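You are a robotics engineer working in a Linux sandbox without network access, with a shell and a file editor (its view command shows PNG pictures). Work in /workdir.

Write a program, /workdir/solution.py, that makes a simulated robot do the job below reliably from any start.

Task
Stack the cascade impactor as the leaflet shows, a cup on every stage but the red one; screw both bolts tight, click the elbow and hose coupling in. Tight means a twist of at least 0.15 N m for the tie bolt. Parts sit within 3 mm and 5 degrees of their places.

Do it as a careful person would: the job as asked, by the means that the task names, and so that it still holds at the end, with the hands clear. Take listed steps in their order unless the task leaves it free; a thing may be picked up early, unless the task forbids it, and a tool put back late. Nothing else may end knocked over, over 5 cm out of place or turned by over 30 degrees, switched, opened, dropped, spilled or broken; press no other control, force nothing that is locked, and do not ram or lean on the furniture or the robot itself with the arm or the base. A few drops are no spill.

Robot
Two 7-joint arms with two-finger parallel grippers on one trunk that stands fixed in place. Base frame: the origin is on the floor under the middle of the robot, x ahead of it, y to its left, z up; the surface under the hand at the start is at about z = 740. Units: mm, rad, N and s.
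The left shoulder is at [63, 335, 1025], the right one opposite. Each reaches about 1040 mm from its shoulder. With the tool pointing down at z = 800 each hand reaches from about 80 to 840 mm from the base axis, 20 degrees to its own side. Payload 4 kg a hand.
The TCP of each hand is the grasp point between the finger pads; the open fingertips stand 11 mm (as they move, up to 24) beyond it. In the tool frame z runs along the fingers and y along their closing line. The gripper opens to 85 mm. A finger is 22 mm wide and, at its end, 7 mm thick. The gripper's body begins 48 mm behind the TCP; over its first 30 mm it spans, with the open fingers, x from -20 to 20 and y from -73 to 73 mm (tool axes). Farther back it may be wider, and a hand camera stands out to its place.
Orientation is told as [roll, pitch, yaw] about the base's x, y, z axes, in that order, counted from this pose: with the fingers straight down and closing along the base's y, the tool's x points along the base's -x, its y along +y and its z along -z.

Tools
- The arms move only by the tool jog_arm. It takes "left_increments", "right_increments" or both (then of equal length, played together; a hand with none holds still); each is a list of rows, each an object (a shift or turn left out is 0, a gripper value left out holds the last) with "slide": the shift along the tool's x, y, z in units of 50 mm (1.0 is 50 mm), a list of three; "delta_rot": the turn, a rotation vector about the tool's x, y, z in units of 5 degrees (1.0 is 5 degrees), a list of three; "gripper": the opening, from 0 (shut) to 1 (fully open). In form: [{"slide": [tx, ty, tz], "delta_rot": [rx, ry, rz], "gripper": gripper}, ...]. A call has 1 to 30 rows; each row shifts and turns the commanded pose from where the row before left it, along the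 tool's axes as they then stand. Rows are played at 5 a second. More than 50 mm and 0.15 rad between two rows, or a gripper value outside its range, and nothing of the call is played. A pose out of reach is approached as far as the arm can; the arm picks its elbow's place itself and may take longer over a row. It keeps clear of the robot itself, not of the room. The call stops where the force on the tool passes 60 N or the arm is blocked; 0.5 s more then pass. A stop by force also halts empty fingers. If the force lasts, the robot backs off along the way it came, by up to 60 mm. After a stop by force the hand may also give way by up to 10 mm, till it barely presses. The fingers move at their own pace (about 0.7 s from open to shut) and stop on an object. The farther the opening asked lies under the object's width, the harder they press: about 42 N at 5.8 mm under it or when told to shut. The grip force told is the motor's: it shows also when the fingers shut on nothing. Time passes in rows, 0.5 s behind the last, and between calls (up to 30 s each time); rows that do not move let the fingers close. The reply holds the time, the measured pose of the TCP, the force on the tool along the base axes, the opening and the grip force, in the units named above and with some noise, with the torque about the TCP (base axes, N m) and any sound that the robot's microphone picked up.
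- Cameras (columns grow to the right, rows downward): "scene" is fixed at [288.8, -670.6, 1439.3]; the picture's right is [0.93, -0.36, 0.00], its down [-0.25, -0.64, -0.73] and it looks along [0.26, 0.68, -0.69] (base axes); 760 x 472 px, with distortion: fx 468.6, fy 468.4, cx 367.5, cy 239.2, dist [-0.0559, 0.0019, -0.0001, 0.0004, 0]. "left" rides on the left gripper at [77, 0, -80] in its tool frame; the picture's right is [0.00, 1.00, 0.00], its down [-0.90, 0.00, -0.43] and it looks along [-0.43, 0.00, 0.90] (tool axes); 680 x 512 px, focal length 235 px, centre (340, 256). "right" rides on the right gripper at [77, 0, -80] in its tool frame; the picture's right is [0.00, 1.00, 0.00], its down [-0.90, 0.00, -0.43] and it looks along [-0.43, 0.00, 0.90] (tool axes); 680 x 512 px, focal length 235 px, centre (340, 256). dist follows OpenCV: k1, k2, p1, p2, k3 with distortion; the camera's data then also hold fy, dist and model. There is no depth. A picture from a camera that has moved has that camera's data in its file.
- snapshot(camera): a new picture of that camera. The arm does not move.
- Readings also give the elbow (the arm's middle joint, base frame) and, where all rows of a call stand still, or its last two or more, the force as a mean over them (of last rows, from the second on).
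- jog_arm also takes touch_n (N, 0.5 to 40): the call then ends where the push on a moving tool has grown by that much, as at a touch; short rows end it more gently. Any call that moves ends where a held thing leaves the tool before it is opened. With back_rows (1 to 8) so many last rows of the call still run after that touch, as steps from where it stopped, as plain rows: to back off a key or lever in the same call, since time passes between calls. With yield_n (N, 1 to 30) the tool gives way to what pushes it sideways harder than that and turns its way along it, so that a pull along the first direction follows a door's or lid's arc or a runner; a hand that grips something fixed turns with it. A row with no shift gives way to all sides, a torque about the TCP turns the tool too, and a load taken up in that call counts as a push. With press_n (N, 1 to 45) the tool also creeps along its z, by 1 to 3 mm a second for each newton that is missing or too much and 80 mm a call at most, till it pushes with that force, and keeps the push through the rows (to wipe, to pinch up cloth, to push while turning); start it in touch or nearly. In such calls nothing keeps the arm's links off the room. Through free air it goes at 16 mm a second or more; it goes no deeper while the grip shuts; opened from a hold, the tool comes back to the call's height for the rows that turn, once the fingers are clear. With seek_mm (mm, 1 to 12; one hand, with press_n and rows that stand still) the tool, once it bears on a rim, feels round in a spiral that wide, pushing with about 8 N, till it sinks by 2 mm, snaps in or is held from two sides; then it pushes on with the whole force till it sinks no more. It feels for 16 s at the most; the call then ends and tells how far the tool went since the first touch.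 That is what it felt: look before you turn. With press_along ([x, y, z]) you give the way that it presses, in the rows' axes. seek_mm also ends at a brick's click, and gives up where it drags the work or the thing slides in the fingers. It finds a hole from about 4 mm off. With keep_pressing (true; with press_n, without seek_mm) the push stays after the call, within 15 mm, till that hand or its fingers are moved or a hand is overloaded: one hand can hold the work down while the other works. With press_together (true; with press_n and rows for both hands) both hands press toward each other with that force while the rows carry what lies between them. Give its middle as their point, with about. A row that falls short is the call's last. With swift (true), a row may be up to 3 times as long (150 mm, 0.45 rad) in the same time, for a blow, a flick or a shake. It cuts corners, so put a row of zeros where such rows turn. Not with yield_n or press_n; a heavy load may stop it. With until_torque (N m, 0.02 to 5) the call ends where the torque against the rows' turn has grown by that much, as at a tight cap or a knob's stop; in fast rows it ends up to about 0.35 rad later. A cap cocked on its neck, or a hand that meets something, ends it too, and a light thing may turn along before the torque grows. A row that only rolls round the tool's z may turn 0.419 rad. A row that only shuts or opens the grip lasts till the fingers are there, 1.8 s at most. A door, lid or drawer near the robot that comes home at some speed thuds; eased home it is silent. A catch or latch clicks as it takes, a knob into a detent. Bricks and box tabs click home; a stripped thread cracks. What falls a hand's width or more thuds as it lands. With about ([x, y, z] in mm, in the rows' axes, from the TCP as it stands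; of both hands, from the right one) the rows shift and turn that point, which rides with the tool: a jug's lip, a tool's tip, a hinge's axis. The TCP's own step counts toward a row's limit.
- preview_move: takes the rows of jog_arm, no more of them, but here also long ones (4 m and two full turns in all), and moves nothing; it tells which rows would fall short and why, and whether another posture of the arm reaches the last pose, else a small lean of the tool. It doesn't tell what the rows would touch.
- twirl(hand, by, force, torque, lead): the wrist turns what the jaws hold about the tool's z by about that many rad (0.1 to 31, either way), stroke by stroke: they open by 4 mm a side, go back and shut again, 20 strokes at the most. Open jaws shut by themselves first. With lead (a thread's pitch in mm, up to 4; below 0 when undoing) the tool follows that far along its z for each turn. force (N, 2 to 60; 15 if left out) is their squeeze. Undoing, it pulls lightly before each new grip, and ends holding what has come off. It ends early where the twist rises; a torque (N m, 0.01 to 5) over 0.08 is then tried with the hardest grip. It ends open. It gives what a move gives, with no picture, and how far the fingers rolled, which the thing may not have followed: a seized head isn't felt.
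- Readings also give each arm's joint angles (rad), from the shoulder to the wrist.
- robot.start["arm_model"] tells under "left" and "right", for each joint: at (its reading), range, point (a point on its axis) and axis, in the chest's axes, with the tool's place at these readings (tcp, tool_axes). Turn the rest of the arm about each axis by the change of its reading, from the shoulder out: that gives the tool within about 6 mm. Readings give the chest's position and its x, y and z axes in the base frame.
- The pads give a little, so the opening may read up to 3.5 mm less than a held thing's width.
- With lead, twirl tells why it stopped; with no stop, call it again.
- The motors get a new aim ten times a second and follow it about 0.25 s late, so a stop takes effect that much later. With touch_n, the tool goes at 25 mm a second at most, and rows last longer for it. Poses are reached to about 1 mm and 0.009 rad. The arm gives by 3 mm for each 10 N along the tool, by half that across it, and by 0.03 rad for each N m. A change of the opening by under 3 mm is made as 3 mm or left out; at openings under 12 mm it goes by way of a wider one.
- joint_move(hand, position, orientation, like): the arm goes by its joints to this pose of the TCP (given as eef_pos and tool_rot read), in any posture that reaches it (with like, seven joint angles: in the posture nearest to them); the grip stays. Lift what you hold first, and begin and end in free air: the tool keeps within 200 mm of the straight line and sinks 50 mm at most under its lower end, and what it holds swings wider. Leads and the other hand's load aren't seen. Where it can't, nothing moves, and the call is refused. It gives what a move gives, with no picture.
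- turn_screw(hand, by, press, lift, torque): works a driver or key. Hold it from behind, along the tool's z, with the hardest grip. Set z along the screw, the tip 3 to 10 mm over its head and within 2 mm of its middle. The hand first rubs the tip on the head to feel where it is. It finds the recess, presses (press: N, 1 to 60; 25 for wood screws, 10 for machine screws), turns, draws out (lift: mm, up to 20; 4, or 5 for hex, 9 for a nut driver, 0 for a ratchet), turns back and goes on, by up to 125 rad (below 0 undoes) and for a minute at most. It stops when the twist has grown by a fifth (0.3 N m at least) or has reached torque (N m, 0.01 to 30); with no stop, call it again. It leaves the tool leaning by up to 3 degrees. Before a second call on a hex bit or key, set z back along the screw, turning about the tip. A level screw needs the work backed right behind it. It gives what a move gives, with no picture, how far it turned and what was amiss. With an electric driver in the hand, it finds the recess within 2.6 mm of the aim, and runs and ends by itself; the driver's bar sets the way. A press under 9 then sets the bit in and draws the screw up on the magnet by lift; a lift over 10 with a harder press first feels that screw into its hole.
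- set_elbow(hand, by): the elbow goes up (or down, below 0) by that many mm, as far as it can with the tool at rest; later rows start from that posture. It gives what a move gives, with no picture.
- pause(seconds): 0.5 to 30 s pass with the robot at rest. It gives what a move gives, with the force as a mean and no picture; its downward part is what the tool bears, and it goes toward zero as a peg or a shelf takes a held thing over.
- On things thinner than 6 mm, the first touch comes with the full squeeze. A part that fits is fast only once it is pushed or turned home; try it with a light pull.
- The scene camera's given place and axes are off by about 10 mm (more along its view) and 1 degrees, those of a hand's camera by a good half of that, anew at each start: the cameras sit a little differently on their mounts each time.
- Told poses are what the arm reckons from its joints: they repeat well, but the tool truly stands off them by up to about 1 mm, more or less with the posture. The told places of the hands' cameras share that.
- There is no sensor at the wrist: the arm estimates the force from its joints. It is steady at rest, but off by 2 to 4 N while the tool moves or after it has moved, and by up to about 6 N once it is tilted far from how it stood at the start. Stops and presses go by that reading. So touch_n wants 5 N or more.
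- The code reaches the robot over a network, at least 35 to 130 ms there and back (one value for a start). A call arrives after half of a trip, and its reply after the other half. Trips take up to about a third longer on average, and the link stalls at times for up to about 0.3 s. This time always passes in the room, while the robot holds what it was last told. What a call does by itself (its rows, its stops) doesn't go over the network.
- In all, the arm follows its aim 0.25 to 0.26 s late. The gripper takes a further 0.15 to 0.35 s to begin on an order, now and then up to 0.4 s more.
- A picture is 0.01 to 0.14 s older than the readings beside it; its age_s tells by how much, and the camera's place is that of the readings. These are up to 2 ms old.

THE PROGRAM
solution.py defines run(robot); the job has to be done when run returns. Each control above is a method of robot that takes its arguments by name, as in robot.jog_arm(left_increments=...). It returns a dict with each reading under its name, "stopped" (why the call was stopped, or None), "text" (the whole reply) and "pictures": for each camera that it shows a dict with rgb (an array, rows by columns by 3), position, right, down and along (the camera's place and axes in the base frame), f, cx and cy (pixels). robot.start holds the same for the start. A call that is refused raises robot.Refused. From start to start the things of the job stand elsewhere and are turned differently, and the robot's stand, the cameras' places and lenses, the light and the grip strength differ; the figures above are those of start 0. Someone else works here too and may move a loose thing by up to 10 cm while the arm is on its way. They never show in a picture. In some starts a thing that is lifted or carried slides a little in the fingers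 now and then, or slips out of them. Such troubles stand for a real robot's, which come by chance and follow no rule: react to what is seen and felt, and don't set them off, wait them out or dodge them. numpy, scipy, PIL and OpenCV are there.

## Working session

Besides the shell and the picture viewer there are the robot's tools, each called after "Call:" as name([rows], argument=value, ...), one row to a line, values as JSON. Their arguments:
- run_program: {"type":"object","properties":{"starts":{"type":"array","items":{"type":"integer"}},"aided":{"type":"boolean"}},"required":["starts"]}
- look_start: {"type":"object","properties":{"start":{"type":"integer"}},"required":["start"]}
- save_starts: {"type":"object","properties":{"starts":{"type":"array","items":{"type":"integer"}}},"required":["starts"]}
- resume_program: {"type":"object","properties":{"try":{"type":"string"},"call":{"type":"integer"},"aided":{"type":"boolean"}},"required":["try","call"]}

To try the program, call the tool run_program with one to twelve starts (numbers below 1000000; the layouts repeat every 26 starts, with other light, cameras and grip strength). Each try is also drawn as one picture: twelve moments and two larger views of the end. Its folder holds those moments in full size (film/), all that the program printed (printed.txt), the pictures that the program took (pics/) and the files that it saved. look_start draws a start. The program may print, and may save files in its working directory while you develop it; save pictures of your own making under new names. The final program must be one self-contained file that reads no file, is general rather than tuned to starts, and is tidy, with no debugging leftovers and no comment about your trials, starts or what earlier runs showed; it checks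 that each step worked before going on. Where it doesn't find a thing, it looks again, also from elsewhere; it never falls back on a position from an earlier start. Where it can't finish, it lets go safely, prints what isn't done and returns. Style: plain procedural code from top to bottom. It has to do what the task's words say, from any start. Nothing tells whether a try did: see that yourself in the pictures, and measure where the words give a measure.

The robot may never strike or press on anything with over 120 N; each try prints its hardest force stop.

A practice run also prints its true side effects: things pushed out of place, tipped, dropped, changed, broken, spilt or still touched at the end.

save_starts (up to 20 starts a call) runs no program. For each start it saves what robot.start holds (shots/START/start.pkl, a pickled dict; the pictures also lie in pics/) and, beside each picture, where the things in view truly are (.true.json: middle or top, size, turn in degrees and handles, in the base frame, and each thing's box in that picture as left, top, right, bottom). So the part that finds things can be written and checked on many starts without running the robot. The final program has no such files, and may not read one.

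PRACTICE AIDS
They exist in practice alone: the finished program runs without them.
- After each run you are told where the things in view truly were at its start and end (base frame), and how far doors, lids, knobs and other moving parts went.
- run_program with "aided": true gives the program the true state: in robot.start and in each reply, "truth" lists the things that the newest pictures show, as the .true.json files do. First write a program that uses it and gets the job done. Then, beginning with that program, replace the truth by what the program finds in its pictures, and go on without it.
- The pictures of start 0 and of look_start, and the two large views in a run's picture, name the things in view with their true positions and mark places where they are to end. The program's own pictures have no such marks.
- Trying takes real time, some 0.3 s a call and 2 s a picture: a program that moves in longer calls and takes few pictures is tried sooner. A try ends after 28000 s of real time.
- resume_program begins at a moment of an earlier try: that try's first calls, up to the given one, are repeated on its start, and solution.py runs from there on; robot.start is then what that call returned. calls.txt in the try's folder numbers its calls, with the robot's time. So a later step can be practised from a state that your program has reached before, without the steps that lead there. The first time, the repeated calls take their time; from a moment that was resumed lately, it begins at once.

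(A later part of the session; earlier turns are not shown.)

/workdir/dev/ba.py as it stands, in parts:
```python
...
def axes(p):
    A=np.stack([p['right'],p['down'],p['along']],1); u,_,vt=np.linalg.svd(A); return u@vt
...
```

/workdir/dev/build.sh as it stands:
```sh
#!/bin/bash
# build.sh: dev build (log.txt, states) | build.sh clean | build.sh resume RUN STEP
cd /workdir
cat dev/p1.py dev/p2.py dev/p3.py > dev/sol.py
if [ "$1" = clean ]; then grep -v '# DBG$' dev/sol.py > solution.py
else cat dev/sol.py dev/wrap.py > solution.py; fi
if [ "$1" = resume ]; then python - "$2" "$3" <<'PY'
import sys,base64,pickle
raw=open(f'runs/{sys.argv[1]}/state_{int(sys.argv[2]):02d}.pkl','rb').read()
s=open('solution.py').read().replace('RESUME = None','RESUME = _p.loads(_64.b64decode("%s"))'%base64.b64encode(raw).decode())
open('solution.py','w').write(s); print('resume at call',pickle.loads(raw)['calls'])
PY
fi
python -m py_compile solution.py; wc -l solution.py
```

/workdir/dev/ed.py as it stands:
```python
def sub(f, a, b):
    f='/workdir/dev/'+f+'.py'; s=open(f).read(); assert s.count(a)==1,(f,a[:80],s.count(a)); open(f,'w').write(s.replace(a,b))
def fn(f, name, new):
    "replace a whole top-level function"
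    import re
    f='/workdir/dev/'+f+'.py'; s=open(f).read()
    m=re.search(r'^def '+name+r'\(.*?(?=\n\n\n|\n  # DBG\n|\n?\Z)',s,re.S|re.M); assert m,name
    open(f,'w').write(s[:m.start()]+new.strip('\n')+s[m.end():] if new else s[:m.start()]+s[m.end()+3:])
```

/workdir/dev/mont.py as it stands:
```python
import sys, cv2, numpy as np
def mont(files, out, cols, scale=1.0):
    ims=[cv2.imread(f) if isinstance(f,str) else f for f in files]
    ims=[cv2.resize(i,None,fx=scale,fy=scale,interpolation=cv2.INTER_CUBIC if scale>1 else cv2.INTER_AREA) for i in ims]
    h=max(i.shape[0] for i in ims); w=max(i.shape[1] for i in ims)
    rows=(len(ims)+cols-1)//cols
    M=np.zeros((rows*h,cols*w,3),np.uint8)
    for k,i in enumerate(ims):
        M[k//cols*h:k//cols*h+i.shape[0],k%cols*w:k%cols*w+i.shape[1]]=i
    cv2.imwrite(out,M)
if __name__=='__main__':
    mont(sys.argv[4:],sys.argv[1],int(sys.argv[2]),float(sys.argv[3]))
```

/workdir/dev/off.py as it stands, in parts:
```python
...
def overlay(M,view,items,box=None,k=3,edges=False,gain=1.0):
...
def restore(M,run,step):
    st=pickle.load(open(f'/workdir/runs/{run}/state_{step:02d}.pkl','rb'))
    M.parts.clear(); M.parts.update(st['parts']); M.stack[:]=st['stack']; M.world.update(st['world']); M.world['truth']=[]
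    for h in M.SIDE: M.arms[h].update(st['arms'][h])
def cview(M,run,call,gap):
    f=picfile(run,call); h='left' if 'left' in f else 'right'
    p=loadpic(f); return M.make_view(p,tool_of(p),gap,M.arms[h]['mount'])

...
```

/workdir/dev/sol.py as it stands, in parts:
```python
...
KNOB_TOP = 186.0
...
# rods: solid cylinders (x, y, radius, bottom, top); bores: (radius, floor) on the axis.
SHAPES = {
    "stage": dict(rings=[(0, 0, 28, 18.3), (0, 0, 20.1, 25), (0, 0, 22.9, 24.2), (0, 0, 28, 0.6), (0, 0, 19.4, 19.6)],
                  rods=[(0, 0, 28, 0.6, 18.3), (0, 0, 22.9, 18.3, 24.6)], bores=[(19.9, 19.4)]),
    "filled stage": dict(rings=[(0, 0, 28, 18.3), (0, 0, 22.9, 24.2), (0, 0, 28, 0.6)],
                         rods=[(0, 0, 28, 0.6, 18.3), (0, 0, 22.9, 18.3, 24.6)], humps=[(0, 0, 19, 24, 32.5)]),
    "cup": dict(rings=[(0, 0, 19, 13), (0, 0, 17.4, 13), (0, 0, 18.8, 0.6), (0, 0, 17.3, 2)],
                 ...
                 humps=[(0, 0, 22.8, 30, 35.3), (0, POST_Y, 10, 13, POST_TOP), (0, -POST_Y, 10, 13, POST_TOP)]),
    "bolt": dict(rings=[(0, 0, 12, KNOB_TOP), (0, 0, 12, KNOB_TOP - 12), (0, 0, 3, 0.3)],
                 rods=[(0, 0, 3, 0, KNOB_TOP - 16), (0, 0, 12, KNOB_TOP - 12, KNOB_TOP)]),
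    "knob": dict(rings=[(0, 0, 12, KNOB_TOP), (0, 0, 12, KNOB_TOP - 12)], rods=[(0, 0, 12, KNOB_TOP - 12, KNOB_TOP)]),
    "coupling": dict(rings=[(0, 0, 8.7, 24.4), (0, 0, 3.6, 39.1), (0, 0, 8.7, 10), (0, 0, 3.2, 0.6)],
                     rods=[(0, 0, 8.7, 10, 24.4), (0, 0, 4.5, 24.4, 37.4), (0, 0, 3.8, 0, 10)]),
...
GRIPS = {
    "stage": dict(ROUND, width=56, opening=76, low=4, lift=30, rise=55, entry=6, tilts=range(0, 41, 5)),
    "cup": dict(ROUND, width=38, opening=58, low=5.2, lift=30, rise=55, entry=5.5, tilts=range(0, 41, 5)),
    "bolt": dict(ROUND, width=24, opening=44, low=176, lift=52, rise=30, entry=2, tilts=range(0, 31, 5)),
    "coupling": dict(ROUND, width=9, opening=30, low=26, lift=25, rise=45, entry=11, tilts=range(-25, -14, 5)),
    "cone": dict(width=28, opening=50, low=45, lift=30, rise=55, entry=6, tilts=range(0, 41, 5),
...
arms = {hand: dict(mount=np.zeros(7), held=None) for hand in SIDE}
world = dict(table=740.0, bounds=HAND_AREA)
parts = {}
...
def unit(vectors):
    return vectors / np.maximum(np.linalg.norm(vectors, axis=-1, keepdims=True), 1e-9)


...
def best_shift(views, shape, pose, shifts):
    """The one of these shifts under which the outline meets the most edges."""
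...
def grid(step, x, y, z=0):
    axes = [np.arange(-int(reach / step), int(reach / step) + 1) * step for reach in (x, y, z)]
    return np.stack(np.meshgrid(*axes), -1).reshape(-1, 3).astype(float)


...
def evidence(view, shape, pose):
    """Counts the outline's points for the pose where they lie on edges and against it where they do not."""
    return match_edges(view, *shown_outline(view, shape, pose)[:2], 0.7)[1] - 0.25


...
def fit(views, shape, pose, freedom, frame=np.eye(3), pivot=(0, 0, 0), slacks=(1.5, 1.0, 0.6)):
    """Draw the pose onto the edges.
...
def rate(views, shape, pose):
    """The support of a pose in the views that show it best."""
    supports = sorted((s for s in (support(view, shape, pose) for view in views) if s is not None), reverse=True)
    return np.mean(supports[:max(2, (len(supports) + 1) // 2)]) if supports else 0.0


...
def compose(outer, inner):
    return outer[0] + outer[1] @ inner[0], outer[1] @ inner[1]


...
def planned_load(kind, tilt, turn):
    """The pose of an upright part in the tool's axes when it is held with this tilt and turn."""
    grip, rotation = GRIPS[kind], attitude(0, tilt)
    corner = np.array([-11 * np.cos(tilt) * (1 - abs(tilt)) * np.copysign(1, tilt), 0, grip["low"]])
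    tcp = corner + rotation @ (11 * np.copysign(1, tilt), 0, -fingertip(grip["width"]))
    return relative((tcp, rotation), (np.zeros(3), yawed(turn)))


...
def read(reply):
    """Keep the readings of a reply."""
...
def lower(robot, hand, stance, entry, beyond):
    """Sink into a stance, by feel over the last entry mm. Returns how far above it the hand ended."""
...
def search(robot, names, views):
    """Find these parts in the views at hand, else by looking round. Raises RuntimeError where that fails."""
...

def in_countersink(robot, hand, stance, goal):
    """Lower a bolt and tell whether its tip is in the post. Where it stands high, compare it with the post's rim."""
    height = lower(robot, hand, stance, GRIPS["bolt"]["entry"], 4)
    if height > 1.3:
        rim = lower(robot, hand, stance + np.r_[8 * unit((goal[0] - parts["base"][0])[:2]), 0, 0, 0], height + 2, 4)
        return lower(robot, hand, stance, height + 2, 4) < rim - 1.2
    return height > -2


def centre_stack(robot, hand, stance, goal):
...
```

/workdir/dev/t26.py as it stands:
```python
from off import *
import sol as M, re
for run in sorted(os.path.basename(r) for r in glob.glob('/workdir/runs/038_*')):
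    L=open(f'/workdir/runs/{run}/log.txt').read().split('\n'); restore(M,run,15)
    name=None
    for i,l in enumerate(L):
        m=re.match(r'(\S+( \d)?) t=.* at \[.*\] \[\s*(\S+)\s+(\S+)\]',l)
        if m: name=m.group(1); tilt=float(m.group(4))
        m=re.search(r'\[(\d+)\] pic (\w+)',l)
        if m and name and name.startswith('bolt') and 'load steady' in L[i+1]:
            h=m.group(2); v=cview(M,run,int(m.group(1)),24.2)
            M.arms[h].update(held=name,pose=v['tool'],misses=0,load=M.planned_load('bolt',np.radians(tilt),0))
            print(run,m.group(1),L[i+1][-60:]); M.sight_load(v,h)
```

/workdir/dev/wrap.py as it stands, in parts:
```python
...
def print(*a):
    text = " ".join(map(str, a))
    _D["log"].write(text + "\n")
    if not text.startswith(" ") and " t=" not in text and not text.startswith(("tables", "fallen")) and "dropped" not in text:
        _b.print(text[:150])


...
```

Call:
run_program(starts=[64,63,204], aided=true)

```text
start 64: the program ran to its end; ended at 1357 s after 494 calls; force stops 0; side effects: none; picture: runs/039_start64/film.png
truly, at the start (base frame, mm): black filter stage middle [493.0, 217.0, 753.0], turned -136.0 degrees; collection cup middle [769.0, -62.0, 746.0], turned -109.0 degrees; purple jet stage middle [664.0, 106.0, 753.0], turned -91.0 degrees; collection cup middle [483.0, -196.0, 746.0], turned 86.0 degrees; blue jet stage middle [616.0, 188.0, 753.0], turned 28.0 degrees; collection cup middle [577.0, -238.0, 746.0], turned -62.0 degrees; green jet stage middle [576.0, 79.0, 753.0], turned 43.0 degrees; collection cup middle [490.0, -309.0, 746.0], turned 171.0 degrees; yellow jet stage middle [645.0, 312.0, 753.0], turned 15.0 degrees; collection cup middle [581.0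, -314.0, 746.0], turned 129.0 degrees; orange jet stage middle [522.0, -57.0, 753.0], turned -6.0 degrees; collection cup middle [561.0, -445.0, 746.0], turned -62.0 degrees; red jet stage middle [800.0, 213.0, 753.0], turned -89.0 degrees; inlet cone middle [791.0, 66.0, 769.0], turned 82.0 degrees; tie bolt middle [700.0, -227.0, 838.0], turned -80.0 degrees; tie bolt middle [710.0, -286.0, 838.0], turned -80.0 degrees
truly, at the end (base frame, mm): black filter stage middle [649.0, -71.0, 782.0], turned -106.0 degrees; purple jet stage middle [650.0, -71.0, 802.0], turned -121.0 degrees; blue jet stage middle [650.0, -71.0, 821.0], turned 13.0 degrees; green jet stage middle [650.0, -70.0, 840.0], turned 43.0 degrees; yellow jet stage middle [649.0, -70.0, 859.0], turned -40.0 degrees; orange jet stage middle [649.0, -70.0, 878.0], turned -21.0 degrees; red jet stage middle [649.0, -70.0, 897.0], turned -87.0 degrees; inlet cone middle [648.0, -70.0, 932.0], turned 90.0 degrees; tie bolt middle [649.0, -24.0, 855.0], turned -150.0 degrees; tie bolt middle [649.0, -116.0, 855.0], turned -119.0 degrees; throat elbow middle [637.0, -70.0, 984.0], turned -90.0 degrees; hose coupling middle [612.0, -134.0, 777.0], turned 64.0 degrees; parts holder middle [715.0, -311.0, 762.0], turned -80.0 degrees
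turn -0.7
yellow slipped out of the fingers; trying again
cup 1 slipped out of the fingers; trying again
red slipped out of the fingers; trying again
the cone's ears are not over the posts; trying again
the cone's ears are not over the posts; trying again
the cone's ears are not over the posts; trying again
cone does not sit in its place; trying again
forced retake; trying again
forced retake; trying again
elbow did not go into its place; trying again
The impactor is assembled.
clock 1357.0 real 2352 cpu 88

start 63: the program ran to its end; ended at 1248 s after 420 calls; force stops 0; side effects: none; picture: runs/039_start63/film.png
truly, at the start (base frame, mm): black filter stage middle [526.0, 340.0, 753.0], turned 175.0 degrees; collection cup middle [774.0, -386.0, 746.0], turned 171.0 degrees; purple jet stage middle [764.0, -132.0, 753.0], turned 81.0 degrees; collection cup middle [782.0, -311.0, 746.0], turned -17.0 degrees; blue jet stage middle [469.0, -11.0, 753.0], turned 113.0 degrees; collection cup middle [852.0, -487.0, 746.0], turned 120.0 degrees; green jet stage middle [461.0, -99.0, 753.0], turned -174.0 degrees; collection cup middle [645.0, -434.0, 746.0], turned -169.0 degrees; yellow jet stage middle [507.0, 158.0, 753.0], turned -164.0 degrees; collection cup middle [494.0, -357.0, 746.0], turned -52.0 degrees; orange jet stage middle [593.0, 99.0, 753.0], turned -158.0 degrees; collection cup middle [498.0, -209.0, 746.0], turned 13.0 degrees; red jet stage middle [677.0, 278.0, 753.0], turned -159.0 degrees; inlet cone middle [759.0, 120.0, 769.0], turned -28.0 degrees; tie bolt middle [641.0, -196.0, 838.0], turned -86.0 degrees; tie bolt middle [645.0, -256.0, 838.0], turned -86.0 degrees
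truly, at the end (base frame, mm): black filter stage middle [650.0, -71.0, 782.0], turned 42.0 degrees; purple jet stage middle [650.0, -71.0, 802.0], turned 96.0 degrees; blue jet stage middle [651.0, -72.0, 821.0], turned 98.0 degrees; green jet stage middle [651.0, -71.0, 840.0], turned -173.0 degrees; yellow jet stage middle [651.0, -72.0, 859.0], turned -104.0 degrees; orange jet stage middle [651.0, -71.0, 878.0], turned 173.0 degrees; red jet stage middle [650.0, -71.0, 897.0], turned 157.0 degrees; inlet cone middle [649.0, -71.0, 932.0], turned -90.0 degrees; tie bolt middle [650.0, -24.0, 855.0], turned -150.0 degrees; tie bolt middle [650.0, -116.0, 855.0], turned -120.0 degrees; throat elbow middle [638.0, -71.0, 984.0], turned -89.0 degrees; hose coupling middle [613.0, -134.0, 777.0], turned -127.0 degrees; parts holder middle [646.0, -281.0, 762.0], turned -87.0 degrees
turn -0.35
the cone's ears are not over the posts; trying again
the cone's ears are not over the posts; trying again
the cone's ears are not over the posts; trying again
forced retake; trying again
forced retake; trying again
The impactor is assembled.
clock 1248.3 real 2229 cpu 70

start 204: the program ran to its end; ended at 1337 s after 461 calls; force stops 0; side effects: none; picture: runs/039_start204/film.png
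truly, at the start (base frame, mm): black filter stage middle [601.0, 404.0, 753.0], turned 41.0 degrees; collection cup middle [458.0, -254.0, 746.0], turned 162.0 degrees; purple jet stage middle [674.0, 177.0, 753.0], turned -153.0 degrees; collection cup middle [578.0, -117.0, 746.0], turned -131.0 degrees; blue jet stage middle [481.0, 392.0, 753.0], turned -13.0 degrees; collection cup middle [502.0, -415.0, 746.0], turned -1.0 degrees; green jet stage middle [471.0, -50.0, 753.0], turned 145.0 degrees; collection cup middle [439.0, -158.0, 746.0], turned -170.0 degrees; yellow jet stage middle [478.0, 104.0, 753.0], turned -99.0 degrees; collection cup middle [777.0, 36.0, 746.0], turned 175.0 degrees; orange jet stage middle [568.0, 177.0, 753.0], turned -128.0 degrees; collection cup middle [528.0, -196.0, 746.0], turned 42.0 degrees; red jet stage middle [485.0, 302.0, 753.0], turned 127.0 degrees; inlet cone middle [731.0, 356.0, 769.0], turned 17.0 degrees; tie bolt middle [700.0, -161.0, 838.0], turned -73.0 degrees; tie bolt middle [717.0, -219.0, 838.0], turned -73.0 degrees
truly, at the end (base frame, mm): black filter stage middle [650.0, 30.0, 782.0], turned -64.0 degrees; purple jet stage middle [651.0, 31.0, 802.0], turned -153.0 degrees; blue jet stage middle [651.0, 31.0, 821.0], turned 4.0 degrees; green jet stage middle [651.0, 31.0, 840.0], turned 161.0 degrees; yellow jet stage middle [650.0, 31.0, 859.0], turned -130.0 degrees; orange jet stage middle [650.0, 31.0, 878.0], turned -129.0 degrees; red jet stage middle [650.0, 30.0, 897.0], turned 2.0 degrees; inlet cone middle [649.0, 30.0, 932.0], turned 90.0 degrees; tie bolt middle [649.0, 76.0, 855.0], turned 87.0 degrees; tie bolt middle [650.0, -16.0, 855.0], turned -82.0 degrees; throat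 elbow middle [638.0, 30.0, 984.0], turned -90.0 degrees; hose coupling middle [613.0, -34.0, 777.0], turned 83.0 degrees; basket tube middle [650.0, -500.0, 787.0], turned -90.0 degrees; top plate middle [520.0, -590.0, 753.0], turned -78.0 degrees; parts holder middle [724.0, -243.0, 762.0], turned -73.0 degrees
turn -0.7
red slipped out of the fingers; trying again
the cone's ears are not over the posts; trying again
the cone's ears are not over the posts; trying again
the cone's ears are not over the posts; trying again
bolt 1 did not go into its place; trying again
bolt 1 did not go into its place; trying again
forced retake; trying again
forced retake; trying again
The impactor is assembled.
clock 1337.3 real 2335 cpu 71
```

```bash
cd /workdir; grep -v "err \[.*\] \[.*\]\s*\(touch\)\?$" runs/039_start204/log.txt | grep -v "the force on the tool changed" | sed -n '/^bolt 1 t=/,/^tighten/p' | cut -c1-190 | head -120
```

```text
bolt 1 t=553.5 right cost 20.2 at [ 697. -160.  947.] [-28.  15.]
    parked left [ 0.1   0.05 -0.02  1.83  0.    1.26 -0.13] [ 0.  -0.5 -0.3]
    [268] pic right gap 
    sight bolt 1 r=0.65 moved [-1.2 -0.4  0. ] yaw -0.0 | true err [-1.  -0.5  0. ] at [700.0, -161.0, 838.0] tilt 0 yaw -73.0
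    end [ 0.4 -0.3 -0.4] [-0.8 -0.8  0. ]
    gap 23.9 q [ 0.38  0.78  0.07  1.03  0.15  1.15 -0.88]
  put cost 19.3 at [648.  74. 970.] [30. 15.]
    [274] pic right gap 
    load steady r=0.60 n=88 [-0.1  0.3 -0. ] [ 0.1 -0.  -0. ] | true err [-0.  -0.3  0.3] at [581.0, 76.0, 885.0] tilt 0 yaw -15.0
    load slid* r=0.72 n=93 [ 1.   0.3 -4.5] [0.2 0.  0. ] | true err [-1.1 -0.8 -4.1] at [581.0, 76.0, 885.0] tilt 0 yaw -15.0
    sight cone r=0.35 moved [0.9 0.3 0. ] yaw 0.1 | true err [0.  0.3 0. ] at [651.0, 30.0, 932.0] tilt 0 yaw 50.0
    ears 0.35 0.47 at 140
    sight base r=0.63 moved [ 0.6 -0.8  0. ] yaw -0.3 
the cone's ears are not over the posts; trying again
  put cost 14.9 at [648.  75. 974.] [30. 15.]
    [276] pic right gap 
    load steady r=0.72 n=92 [0.1 0.1 0. ] [ 0.  0. -0.] | true err [-1.2 -0.9 -4.1] at [581.0, 77.0, 889.0] tilt 0 yaw -15.0
    load slid* r=0.72 n=92 [0.  0.1 0. ] [0. 0. 0.] | true err [-1.2 -0.9 -4. ] at [581.0, 77.0, 889.0] tilt 0 yaw -15.0
    sight cone r=0.51 moved [ 0.1 -0.2  0. ] yaw 1.1 | true err [0.1 0.1 0. ] at [651.0, 30.0, 932.0] tilt 0 yaw 50.0
    ears 0.51 0.46 at 140
    sight base r=0.64 moved [ 0.7 -0.9  0. ] yaw -0.3 
the cone's ears are not over the posts; trying again
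  put cost 14.9 at [648.  75. 974.] [30. 15.]
    [278] pic right gap 
    load steady r=0.72 n=92 [0. 0. 0.] [-0. -0.  0.] | true err [-1.2 -0.9 -4.1] at [581.0, 77.0, 889.0] tilt 0 yaw -15.0
    load slid* r=0.72 n=92 [-0.  0. -0.] [-0.  0.  0.] | true err [-1.2 -0.9 -4.1] at [581.0, 77.0, 889.0] tilt 0 yaw -15.0
    sight cone r=0.52 moved [-0. -0.  0.] yaw 0.0 | true err [0.1 0.1 0. ] at [651.0, 30.0, 932.0] tilt 0 yaw 50.0
    ears 0.52 0.46 at 140
    sight base r=0.64 moved [ 0.7 -0.9  0. ] yaw -0.3 
the cone's ears are not over the posts; trying again
    end [ 0.7  0.  -4.1] [-1.4  0.9 -0.1]
 == step 16 cone call 283 real 842 cpu 58
cone t=592.6 left cost 0.4 at [650.  32. 973.] [-49.  10.]
    parked right [-0.02  0.06 -0.14  1.82  0.01  1.26 -0.13] [ 0.5 -0.3  0. ]
    [287] pic left gap 
    sight cone r=0.73 moved [ 0.4 -0.5  0. ] yaw -1.0 | true err [ 0.5 -0.4  0. ] at [651.0, 30.0, 932.0] tilt 0 yaw 50.0
    ears 0.73 0.73 at 140
    end [-0.2  0.   0.5] [-0.5 -1.   0.8]
    gap 27.6 q [ 0.34  0.81 -0.23  0.89  0.1   1.29  0.36]
  put cost 0.2 at [648.  31. 974.] [-10.  10.]
    [293] pic left gap 
    load steady* r=0.71 n=279 [ 0.6  0.1 -0. ] [-0.   0.   0.1] | true err [ 0.2 -0.2 -0. ] at [586.0, 42.0, 956.0] tilt 0 yaw 90.0
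    load slid r=0.72 n=280 [ 0.9  0.  -0.8] [-0.   0.1  0.1] | true err [-0.1 -0.  -0.8] at [586.0, 42.0, 956.0] tilt 0 yaw 90.0
    sight red r=0.56 moved [-0.  -0.1  0. ] yaw -0.0 | true err [-0.2 -0.6 -0.5] at [651.0, 31.0, 897.0] tilt 0 yaw 5.0
    end [-0.4 -0.4  0.3] [-1.9  0.4 -0.1]
    [300] pic left gap 
    sight cone r=0.73 moved [0.3 0.  0. ] yaw 0.5 | true err [0.4 0.  0. ] at [650.0, 30.0, 932.0] tilt 0 yaw 90.0
    ears 0.73 0.70 at 0
bolt 1 t=624.3 right cost 20.3 at [ 696. -160.  947.] [-28.  15.]
    parked left [ 0.16  0.05  0.04  1.82 -0.    1.26 -0.12] [0.4 0.2 0.1]
    [304] pic right gap 
    sight bolt 1 r=0.62 moved [-2.5 -0.9  0. ] yaw -0.0 | true err [-1.5 -0.4  0. ] at [698.0, -162.0, 838.0] tilt 1 yaw -28.0
    end [-0.2 -0.2  0. ] [ 0.3 -0.4 -0.5]
    gap 24.8 q [ 0.36  0.77  0.01  1.06  0.23  1.13 -0.93]
  put cost 19.1 at [647.  74. 970.] [30. 15.]
    [310] pic right gap 
    load steady r=0.54 n=93 [ 0.2 -0.  -0. ] [ 0. -0.  0.] | true err [ 0.1  0.1 -0.6] at [580.0, 76.0, 885.0] tilt 0 yaw 30.0
    load slid* r=0.68 n=98 [ 2.1 -0.1 -5. ] [ 0.  -0.1 -0. ] | true err [-1.3 -0.6 -5.6] at [580.0, 76.0, 885.0] tilt 0 yaw 30.0
    sight cone r=0.46 moved [-0.2  0.7  0. ] yaw 0.9 | true err [0.2 0.7 0. ] at [650.0, 30.0, 932.0] tilt 0 yaw 90.0
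    ears 0.46 0.42 at 0
    sight base r=0.57 moved [ 0.5 -1.   0. ] yaw -0.4 
    end [-1.5 -0.5 -2.8] [-3.3 -1.4  2.2]
bolt 1 did not go into its place; trying again
  put cost 14.2 at [648.  75. 975.] [30. 15.]
    [317] pic right gap 
    load steady r=0.64 n=98 [-0.   0.1  0. ] [ 0.1 -0.   0. ] | true err [-1.7 -1.4 -5.7] at [582.0, 77.0, 890.0] tilt 1 yaw 31.0
    load slid* r=0.71 n=97 [-2.4  0.1  0.7] [0.1 0.7 0. ] | true err [-0.7 -0.8 -5. ] at [582.0, 77.0, 890.0] tilt 1 yaw 31.0
    sight cone r=0.46 moved [ 1.3 -0.4  0. ] yaw 0.5 | true err [0.5 0.4 0. ] at [651.0, 30.0, 932.0] tilt 0 yaw 91.0
    ears 0.46 0.46 at 2
    sight base r=0.65 moved [ 1.  -1.1  0. ] yaw -0.3 
    end [-0.7 -0.2 -4.1] [-2.  -2.1  0.6]
bolt 1 did not go into its place; trying again
  put cost 15.1 at [648.  75. 975.] [30. 15.]
    [324] pic right gap 
    load steady r=0.68 n=96 [ 0.6 -0.2  0. ] [-0. -0.  0.] | true err [-1.7 -1.3 -3.6] at [581.0, 77.0, 889.0] tilt 1 yaw 42.0
    load slid* r=0.70 n=100 [-0.7 -0.2 -0. ] [-0.   0.4  0. ] | true err [-1.2 -1.  -3.7] at [581.0, 77.0, 889.0] tilt 1 yaw 42.0
    sight cone r=0.46 moved [-0.2 -0.3  0. ] yaw -0.2 | true err [0.3 0.1 0. ] at [651.0, 30.0, 932.0] tilt 0 yaw 91.0
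    ears 0.46 0.45 at 2
    sight base r=0.64 moved [ 0.7 -1.1  0. ] yaw -0.3 
    end [-1.  -0.1 -1.8] [-4.2 -0.9  3.2]
    [331] pic right gap 
    sight bolt 1 r=0.60 moved [-0.   0.3  0. ] yaw -0.0 | true err [ 0.1  0.3 -0. ] at [650.0, 76.0, 861.0] tilt 0 yaw 42.0
    ears 0.00 0.19 at 18
forced retake; trying again
bolt 1 t=697.0 left cost 10.9 at [650.  79. 970.] [-75.  10.]
    parked right [-0.03  0.06 -0.16  1.82  0.01  1.26 -0.13] [ 0.4 -0.3 -0.1]
    [337] pic left gap 
    sight bolt 1 r=0.65 moved [ 0.5 -1.4  0. ] yaw -0.0 | true err [ 0.6 -1.1 -0. ] at [650.0, 76.0, 861.0] tilt 0 yaw 42.0
    end [-0.1 -0.5 -0.8] [ 0.  -0.3  0.3]
    gap 24.8 q [ 0.24  0.81 -0.24  0.91  0.04  1.33  0.9 ]
  put cost 9.5 at [649.  77. 969.] [-30.  10.]
    [344] pic left gap 
    load steady* r=0.73 n=109 [-0.1 -1.1 -0. ] [-0.3 -0.  -0. ] | true err [0.2 0.1 0.1] at [580.0, 76.0, 885.0] tilt 1 yaw 87.0
    load slid r=0.74 n=116 [-1.  -1.1 -1.9] [-0.4  0.7  0. ] | true err [-0.1  0.2 -1.8] at [580.0, 76.0, 885.0] tilt 1 yaw 87.0
    sight cone r=0.72 moved [ 0.7 -0.4  0. ] yaw 0.1 | true err [ 0.1 -0.3 -0. ] at [652.0, 30.0, 932.0] tilt 0 yaw 91.0
    ears 0.72 0.70 at 2
    sight base r=0.53 moved [-0.4 -0.2  0. ] yaw 0.3 
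    end [0.7 0.3 0.1] [-2.2  1.7  5.7]
    [351] pic left gap 
    sight bolt 1 r=0.65 moved [-0.9  0.2  0. ] yaw -0.0 | true err [ 0.3  0.1 -0. ] at [649.0, 76.0, 861.0] tilt 0 yaw 87.0
    ears 0.55 0.54 at 2
 == step 17 bolt 2 call 351 real 1027 cpu 65
bolt 2 t=732.6 right cost 8.9 at [ 715. -219.  947.] [17. 10.]
    parked left [ 0.21  0.06  0.09  1.83 -0.    1.26 -0.11] [-0.1 -0.3 -0.3]
    [355] pic right gap 
    sight bolt 2 r=0.57 moved [-1.6  0.3  0. ] yaw -0.0 | true err [-1.   0.7  0. ] at [717.0, -219.0, 838.0] tilt 0 yaw -73.0
    end [ 0.4 -0.4  0.4] [-0.8  1.   1.5]
    gap 24.8 q [ 0.08  0.81 -0.17  0.98  0.12  1.18  0.07]
  put cost 8.7 at [648. -17. 970.] [30. 10.]
    [361] pic right gap 
    load steady* r=0.57 n=102 [-1.2  0.8 -0. ] [ 0.3  0.  -0. ] | true err [-0.1  0.  -0.1] at [582.0, -16.0, 885.0] tilt 0 yaw -60.0
    load slid r=0.67 n=110 [-0.8  0.8 -4.6] [ 0.2  0.4 -0. ] | true err [-1.  -0.5 -4.7] at [582.0, -16.0, 885.0] tilt 0 yaw -60.0
    sight cone r=0.59 moved [-0.7  0.2  0. ] yaw 1.5 | true err [ 0.3 -0.1 -0. ] at [651.0, 30.0, 932.0] tilt 0 yaw 92.0
    ears 0.59 0.58 at 2
    sight base r=0.51 moved [0.4 0.4 0. ] yaw 0.5 
    end [-0.1 -0.1  2.6] [-1.8 -0.1  0.5]
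    end [0.2 0.5 4.7] [-1.3  0.5  0.9]
    end [0.2 0.2 2.5] [-0.2 -0.2  1.4]
    [372] pic right gap 
    sight bolt 2 r=0.60 moved [0.3 0.6 0. ] yaw -0.0 | true err [ 0.4  0.6 -0. ] at [650.0, -16.0, 861.0] tilt 0 yaw -59.0
```

```bash
cd /workdir; grep -v "the force on the tool changed" runs/039_start64/log.txt | sed -n '/^elbow t=/,/^coupling/p' | cut -c1-190 | head -70
```

```text
elbow t=1243.2 right cost 1.1 at [ 727. -395.  845.] [10. 10.]
    [444] pic right gap 
    sight elbow r=0.58 moved [ 0.8 -0.4  0. ] yaw -0.8 
      err [-0.4 -0.5  0.5] [ 0. -0.  1.] 
      err [-0.3 -0.3 -0.2] [ 0. -0.  1.] 
    end [-0.3 -0.3 -0.2] [ 1.3 -0.5  0.5]
    gap 27.9 q [-0.15  0.92 -0.05  1.09 -0.    0.97  0.27]
      err [-0.2 -0.   1.1] [ 2. -1. -2.] 
  put cost 0.3 at [ 647.  -71. 1021.] [-0. 10.]
    [450] pic right gap 
    load steady r=0.17 n=140 [-0.1 -0.2 -0. ] [-0.   0.  -0.9] 
    load slid* r=0.61 n=143 [-5.8  0.1 -2.3] [ 0.   5.1 -0.3] 
    sight cone r=0.48 moved [-0.6  0.3  0. ] yaw -1.7 | true err [ 0.8 -0.5  0. ] at [648.0, -70.0, 932.0] tilt 0 yaw 90.0
    ears 0.48 0.47 at 0
  put cost 6.0 at [ 647.  -70. 1024.] [0. 5.]
    [452] pic right gap 
    load steady* r=0.63 n=142 [-0.4  0.1 -0. ] [0.  0.  0.4] 
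    load slid r=0.63 n=142 [-0.5  0.1 -0.1] [0.  0.2 0.3] 
    sight cone r=0.45 moved [-0.2 -0.1  0. ] yaw 0.4 | true err [ 0.7 -0.6  0. ] at [648.0, -70.0, 932.0] tilt 0 yaw 90.0
    ears 0.45 0.45 at 0
      err [ 0.4 -0.2  0.4] [-4. -4.  3.] 
      err [0.1 0.5 0.3] [-2.  1. -2.] 
      err [ 1.1  0.4 -0. ] [-0. -9. -2.] touch
    end [ 1.1  0.5 12.9] [-0.2 -1.1  0.3]
      err [ 0.3 -0.3 -0.5] [ 2.  0. -2.] 
elbow did not go into its place; trying again
  put cost 5.8 at [ 647.  -70. 1024.] [-0.  5.]
    [458] pic right gap 
    load steady r=0.64 n=144 [ 0.4 -0.2 -0. ] [-0.   0.  -0.4] 
    load slid* r=0.64 n=144 [ 1.3 -0.1 -0.8] [-0.  -0.3 -0.5] 
    sight cone r=0.44 moved [-0.2  0.2  0. ] yaw -0.7 | true err [ 0.5 -0.4  0. ] at [648.0, -70.0, 932.0] tilt 0 yaw 90.0
    ears 0.44 0.43 at 0
      err [-0.  -0.3 -0.2] [-2. -1. -1.] 
      err [ 0.4  0.6 -0.1] [-2. -1. -1.] 
      err [0.6 0.3 3.6] [ 0. -8. -1.] 
    end [0.6 0.3 2.6] [ 0.4 -1.9  5. ]
    [462] jog_arm  ['heard: snap']
    press [ 649.   -70.4 1013.6] [-0.1 -0.7 17.4]
    pull 1.1 [ 2.2 -0.1 -3.9]
    rest [ 649.   -69.9 1005.4] [ 0.8 -2.3  0.5]
      err [-0.1  0.2  0. ] [2. 9. 0.] 
 == step 21 coupling call 469 real 2220 cpu 87
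coupling t=1299.2 right cost 10.4 at [ 719. -335.  828.] [100. -25.]
```

```bash
cd /workdir/dev; cat > t27.py <<'EOF'
from off import *
import sol as M
ims=[]
for run,c,tilt in (('039_start204',274,15),('039_start204',310,15),('039_start204',361,10),('038_start62',255,10),('038_start63',267,10),('038_start64',315,10)):
    restore(M,run,15)
    v=cview(M,run,c,24.2); tool=v['tool']
    load=M.planned_load('bolt',np.radians(tilt),0); exp=M.compose(tool,load)
    ims.append(overlay(M,v,[(M.SHAPES['bolt'],exp)],box=(305,205,385,345),k=5,edges=False,gain=2.0))
mont(ims,'/workdir/view/a.png',3)
EOF
python t27.py
```

```text
(no output)
```

View /workdir/view/a.png

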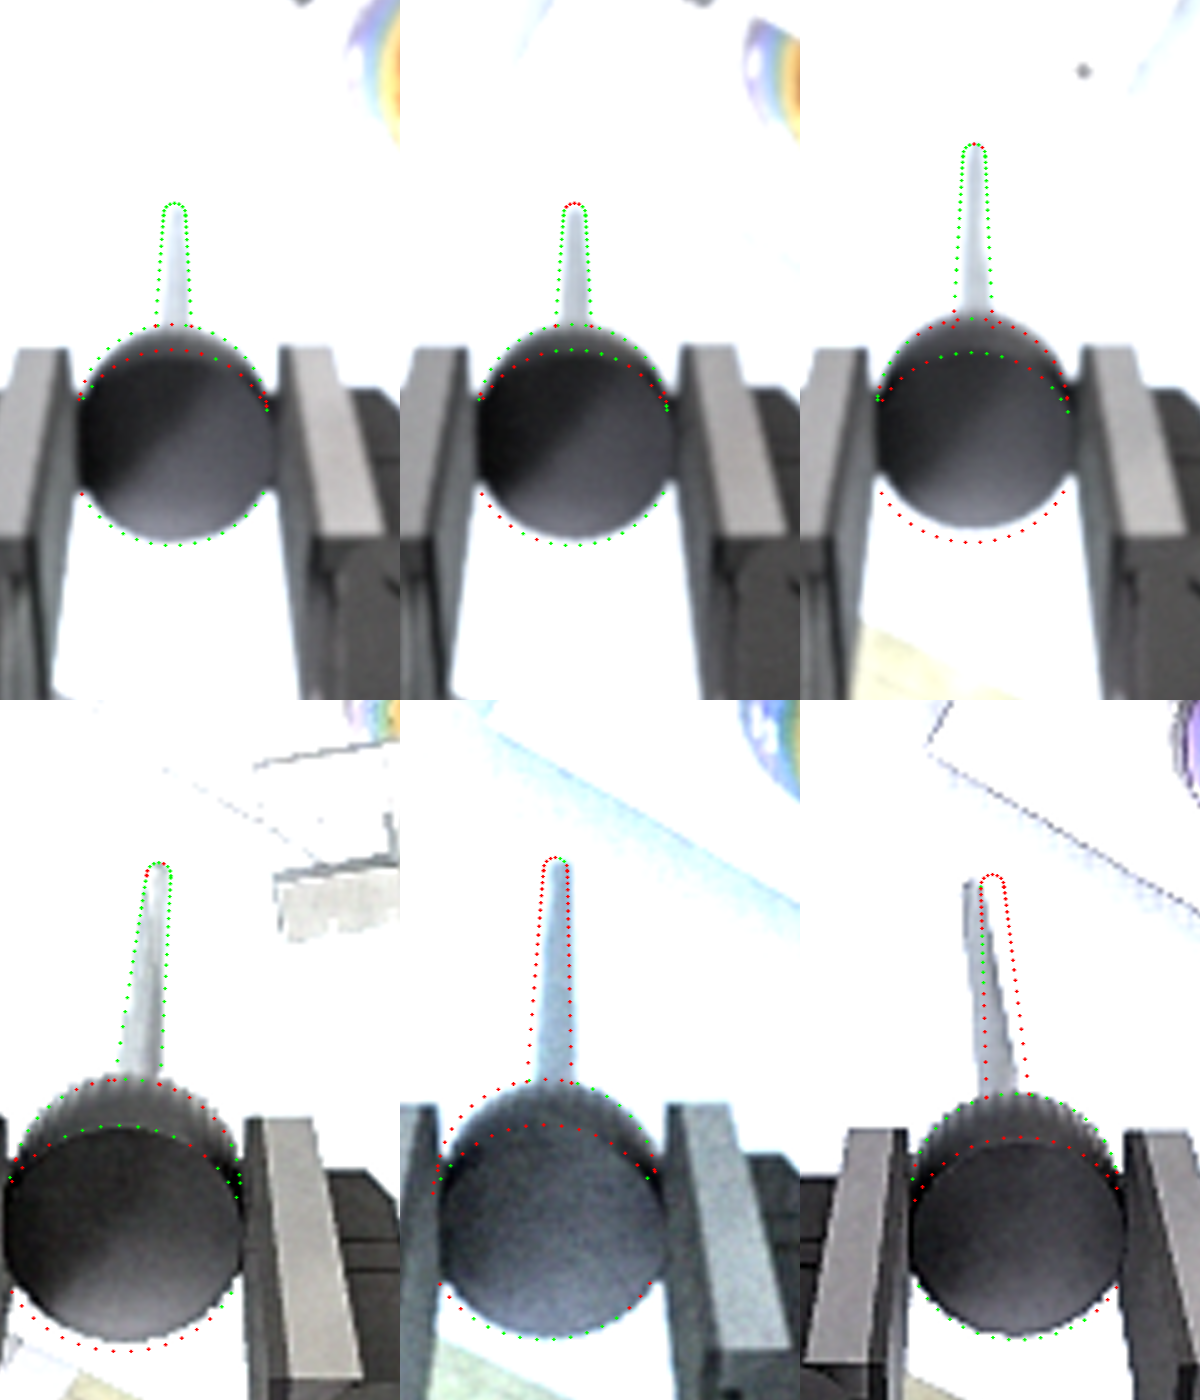

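```bash
cd /workdir/dev; cat > t28.py <<'EOF'
from off import *
import sol as M, re
cases=[]
for run in sorted(os.path.basename(r) for r in glob.glob('/workdir/runs/03[2-49]_*')+glob.glob('/workdir/runs/038_*')):
    try: L=open(f'/workdir/runs/{run}/log.txt').read().split('\n'); restore(M,run,15)
    except Exception as e: continue
    for h in M.SIDE:
        if len(M.arms[h]['mount'])==6: M.arms[h]['mount']=np.r_[M.arms[h]['mount'],0]
    name=None; seen=set()
    for i,l in enumerate(L):
        m=re.match(r'(\S+( \d)?) t=.* at \[.*\] \[\s*(\S+)\s+(\S+)\]',l)
        if m: name=m.group(1); tilt=float(m.group(4))
        m=re.search(r'\[(\d+)\] pic (\w+)',l)
        if m and name and name.startswith('bolt') and 'load steady' in L[i+1] and name not in seen:
            seen.add(name)
            h=m.group(2); v=cview(M,run,int(m.group(1)),24.2)
            cases.append((run,v,M.compose(v['tool'],M.planned_load('bolt',np.radians(tilt),0))))
print(len(cases))
K=186
for r1,r2,z2 in [(12,12,174),(11.7,12,174),(11.5,12,174),(11.3,12,174),(11.5,11.7,174),(11.7,11.7,174),(11.5,11.7,173),(11.5,11.7,172),(11.5,11.5,172),(11.5,12,173),(11.7,11.7,173),(11.7,11.7,172),(11.8,11.8,173)]:
    shape=dict(rings=[(0,0,r1,K),(0,0,r2,z2),(0,0,3,0.3)],rods=[(0,0,3,0,K-16),(0,0,min(r1,r2),z2,K)])
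    out=[]
    for run,v,exp in cases:
        tool=v['tool']; axes=np.c_[np.cross(tool[1][:,1],M.UP),tool[1][:,1],M.UP]; piv=181*M.UP
        p0=M.fit([v],shape,exp,(1,0.3,0.1,0.01,0.003,0),axes,piv,(3,2,1.5,1,.6))
        ps=[M.fit([v],shape,M.best_shift([v],shape,(p0[0]+dz*M.UP,p0[1]),M.grid(0.7,4,0,0)@axes.T),(3,0.3,3,0.005,0.1,0),axes,piv) for dz in (-6,-3,0,3)]
        p=max(ps,key=lambda p:M.evidence(v,shape,p).sum())
        out.append((p[0][2]-exp[0][2],M.evidence(v,shape,p).sum(),M.evidence(v,shape,p0).sum()))
    out=np.array(out); print(r1,r2,z2,'dz mean %.2f sd %.2f min %.1f max %.1f'%(out[:,0].mean(),out[:,0].std(),out[:,0].min(),out[:,0].max()),'ev',out[:,1:].mean(0).round(1))
EOF
time python t28.py
```

```text
23
12 12 174 dz mean -1.71 sd 0.86 min -3.1 max -0.3 ev [48.6 43.1]
11.7 12 174 dz mean -0.72 sd 0.82 min -2.2 max 0.4 ev [50.1 47.9]
11.5 12 174 dz mean 0.16 sd 0.61 min -1.3 max 0.9 ev [51.4 49.9]
11.3 12 174 dz mean 1.20 sd 0.68 min -0.3 max 2.4 ev [51.9 48.6]
11.5 11.7 174 dz mean 1.47 sd 0.71 min 0.2 max 2.7 ev [48.7 45.4]
11.7 11.7 174 dz mean 0.79 sd 0.69 min -0.5 max 1.8 ev [47.5 45.2]
11.5 11.7 173 dz mean 0.48 sd 0.70 min -1.0 max 2.1 ev [50.7 49. ]
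11.5 11.7 172 dz mean -0.44 sd 0.72 min -1.8 max 0.8 ev [52.  50.1]
11.5 11.5 172 dz mean 0.19 sd 0.82 min -1.4 max 2.2 ev [50.7 49. ]
11.5 12 173 dz mean -0.69 sd 0.64 min -2.0 max 0.3 ev [52.9 50.8]
11.7 11.7 173 dz mean -0.57 sd 0.76 min -2.0 max 0.6 ev [49.3 47.4]
11.7 11.7 172 dz mean -1.49 sd 0.77 min -2.8 max -0.0 ev [51.3 47.1]
11.8 11.8 173 dz mean -1.30 sd 0.77 min -2.6 max -0.1 ev [50.  46.6]
real	0m18.166s
user	0m18.176s
sys	0m0.255s
```

```bash
cd /workdir/dev; sed -i 's/^for r1,r2,z2 in .*/for r1,r2,z2 in [(11.4,12,173),(11.3,12,173),(11.4,11.9,173),(11.4,11.8,172.5),(11.3,11.8,172),(11.3,12,172),(11.2,12,172.5)]:/' t28.py; python t28.py
```

```text
23
11.4 12 173 dz mean -0.18 sd 0.69 min -1.4 max 0.9 ev [52.5 50.9]
11.3 12 173 dz mean 0.42 sd 0.72 min -0.6 max 1.9 ev [51.9 50.1]
11.4 11.9 173 dz mean 0.41 sd 0.72 min -0.8 max 2.2 ev [52.3 50.7]
11.4 11.8 172.5 dz mean 0.27 sd 0.74 min -1.3 max 2.2 ev [52.2 50.6]
11.3 11.8 172 dz mean 0.35 sd 0.80 min -1.4 max 2.1 ev [51.3 49.5]
11.3 12 172 dz mean -0.38 sd 0.69 min -1.7 max 0.9 ev [50.2 48.3]
11.2 12 172.5 dz mean 0.52 sd 0.82 min -1.2 max 1.7 ev [50.3 48.4]
```

```bash
cd /workdir/dev; python - <<'EOF'
from ed import *
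sub('p1','''    "bolt": dict(rings=[(0, 0, 12, KNOB_TOP), (0, 0, 12, KNOB_TOP - 12), (0, 0, 3, 0.3)],
                 rods=[(0, 0, 3, 0, KNOB_TOP - 16), (0, 0, 12, KNOB_TOP - 12, KNOB_TOP)]),
    "knob": dict(rings=[(0, 0, 12, KNOB_TOP), (0, 0, 12, KNOB_TOP - 12)], rods=[(0, 0, 12, KNOB_TOP - 12, KNOB_TOP)]),
''','''    "bolt": dict(rings=KNOB["rings"] + [(0, 0, 3, 0.3)], rods=KNOB["rods"] + [(0, 0, 3, 0, KNOB_TOP - 16)]),
    "knob": KNOB,
''')
sub('p1','''SHAPES = {
''','''KNOB = dict(rings=[(0, 0, 11.4, KNOB_TOP), (0, 0, 12, KNOB_TOP - 13)], rods=[(0, 0, 11.6, KNOB_TOP - 13, KNOB_TOP)])
SHAPES = {
''')
fn('p3','in_countersink','''
def in_countersink(robot, hand, stance, goal):
    """Lower a bolt and tell whether its tip is in the post. Where its height leaves a doubt, feel for the rim too."""
    height = lower(robot, hand, stance, GRIPS["bolt"]["entry"], 6)
    if -2 < height < 1.3:
        return True
    rim = lower(robot, hand, stance + np.r_[8 * unit((goal[0] - parts["base"][0])[:2]), 0, 0, 0], height + 2, 6)
    return lower(robot, hand, stance, height + 2, 6) < rim - 1.2
''')
EOF
./build.sh; cat > t29.py <<'EOF'
from off import *
import sol as M, re
old=dict(rings=[(0,0,12,186),(0,0,12,174)],rods=[(0,0,12,174,186)])
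res={0:[],1:[]}
for run in sorted(os.path.basename(r) for r in glob.glob('/workdir/runs/03[2-489]_*')):
    try: L=open(f'/workdir/runs/{run}/log.txt').read().split('\n'); restore(M,run,15)
    except Exception as e: continue
    for h in M.SIDE:
        if len(M.arms[h]['mount'])==6: M.arms[h]['mount']=np.r_[M.arms[h]['mount'],0]
    for i,l in enumerate(L[:-1]):
        m=re.search(r'\[(\d+)\] pic (\w+)',l); t=re.search(r'sight bolt.*at \[(.*)\] tilt 0',L[i+1])
        if m and t:
            c=np.array(eval(t.group(1))); v=cview(M,run,int(m.group(1)),40); 
            pose=(np.r_[c[:2],c[2]-93+M.world['table']-740],np.eye(3))
            for k,s in enumerate((old,M.KNOB)):
                p=M.fit([v],s,M.best_shift([v],s,pose,M.grid(1.5,6,6)),(3,3,0,0,0,0))
                tw=M.unit((v['eye']-pose[0])*(1,1,0)); d=p[0]-pose[0]
                res[k].append((d@tw,d@np.cross(M.UP,tw),M.rate([v],s,p)))
for k in res: r=np.array(res[k]); print(k,len(r),r.mean(0).round(2),r.std(0).round(2),r[:,2].min().round(2))
EOF
python t29.py; python t26.py | grep -c 'slid\*'; python t26.py | grep -A2 "start204" | head -24
```

```text
1697 solution.py
0 94 [ 0.21 -0.11  0.62] [0.61 0.46 0.05] 0.48
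1 94 [-0.19 -0.05  0.56] [0.53 0.52 0.05] 0.45
0
038_start204 298 e err [0.1 0.6 0.4] at [581.0, 75.0, 884.0] tilt 0 yaw -15.0
    load steady* r=0.67 n=97 [-0.1  1.7  0. ] [ 0.5 -0.  -0. ] 
    load slid r=0.67 n=97 [0.  1.7 0.8] [ 0.5 -0.1  0. ] 
038_start204 300 rr [-0.4  0.   0.3] at [581.0, 76.0, 885.0] tilt 0 yaw -15.0
    load steady* r=0.67 n=98 [-0.1  1.9  0. ] [ 0.6  0.  -0. ] 
    load slid r=0.67 n=97 [0.1 1.9 0.8] [ 0.6 -0.1  0. ] 
038_start204 302 rr [-0.9 -0.8 -4.2] at [581.0, 76.0, 889.0] tilt 1 yaw -15.0
    load steady* r=0.67 n=97 [-0.1  1.7  0. ] [ 0.5  0.  -0. ] 
    load slid r=0.67 n=97 [0.1 1.7 0.9] [ 0.5 -0.2  0. ] 
038_start204 334 err [-0.4 -1.3  0.2] at [581.0, 78.0, 885.0] tilt 1 yaw 30.0
    load steady* r=0.69 n=99 [-0.  -2.1  0. ] [-0.7  0.  -0. ] 
    load slid r=0.72 n=98 [-1.3 -2.1  0.4] [-0.7  0.4  0. ] 
038_start204 356 err [ 0.5 -1.   0.3] at [580.0, 77.0, 885.0] tilt 1 yaw 74.0
    load steady* r=0.80 n=114 [ 1.1 -2.2  0. ] [-0.6  0.   0. ] 
    load slid r=0.82 n=115 [ 2.5 -2.2 -0.7] [-0.6 -0.3 -0. ] 
038_start204 373 r [ 0.  -0.2 -0.3] at [581.0, -16.0, 885.0] tilt 0 yaw -60.0
    load steady* r=0.72 n=107 [-0.3  1.   0. ] [ 0.2 -0.   0. ] 
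    load slid r=0.74 n=106 [-0.9  1.   0.8] [0.2 0.1 0. ] 
038_start204 395 r [-0.8  0.5 -0.1] at [581.0, -17.0, 885.0] tilt 1 yaw -96.0
    load steady* r=0.68 n=108 [1.4 0.7 0. ] [ 0.2  0.  -0. ] 
    load slid r=0.73 n=106 [-1.5  0.8  0.5] [ 0.2  0.9 -0. ] 
```

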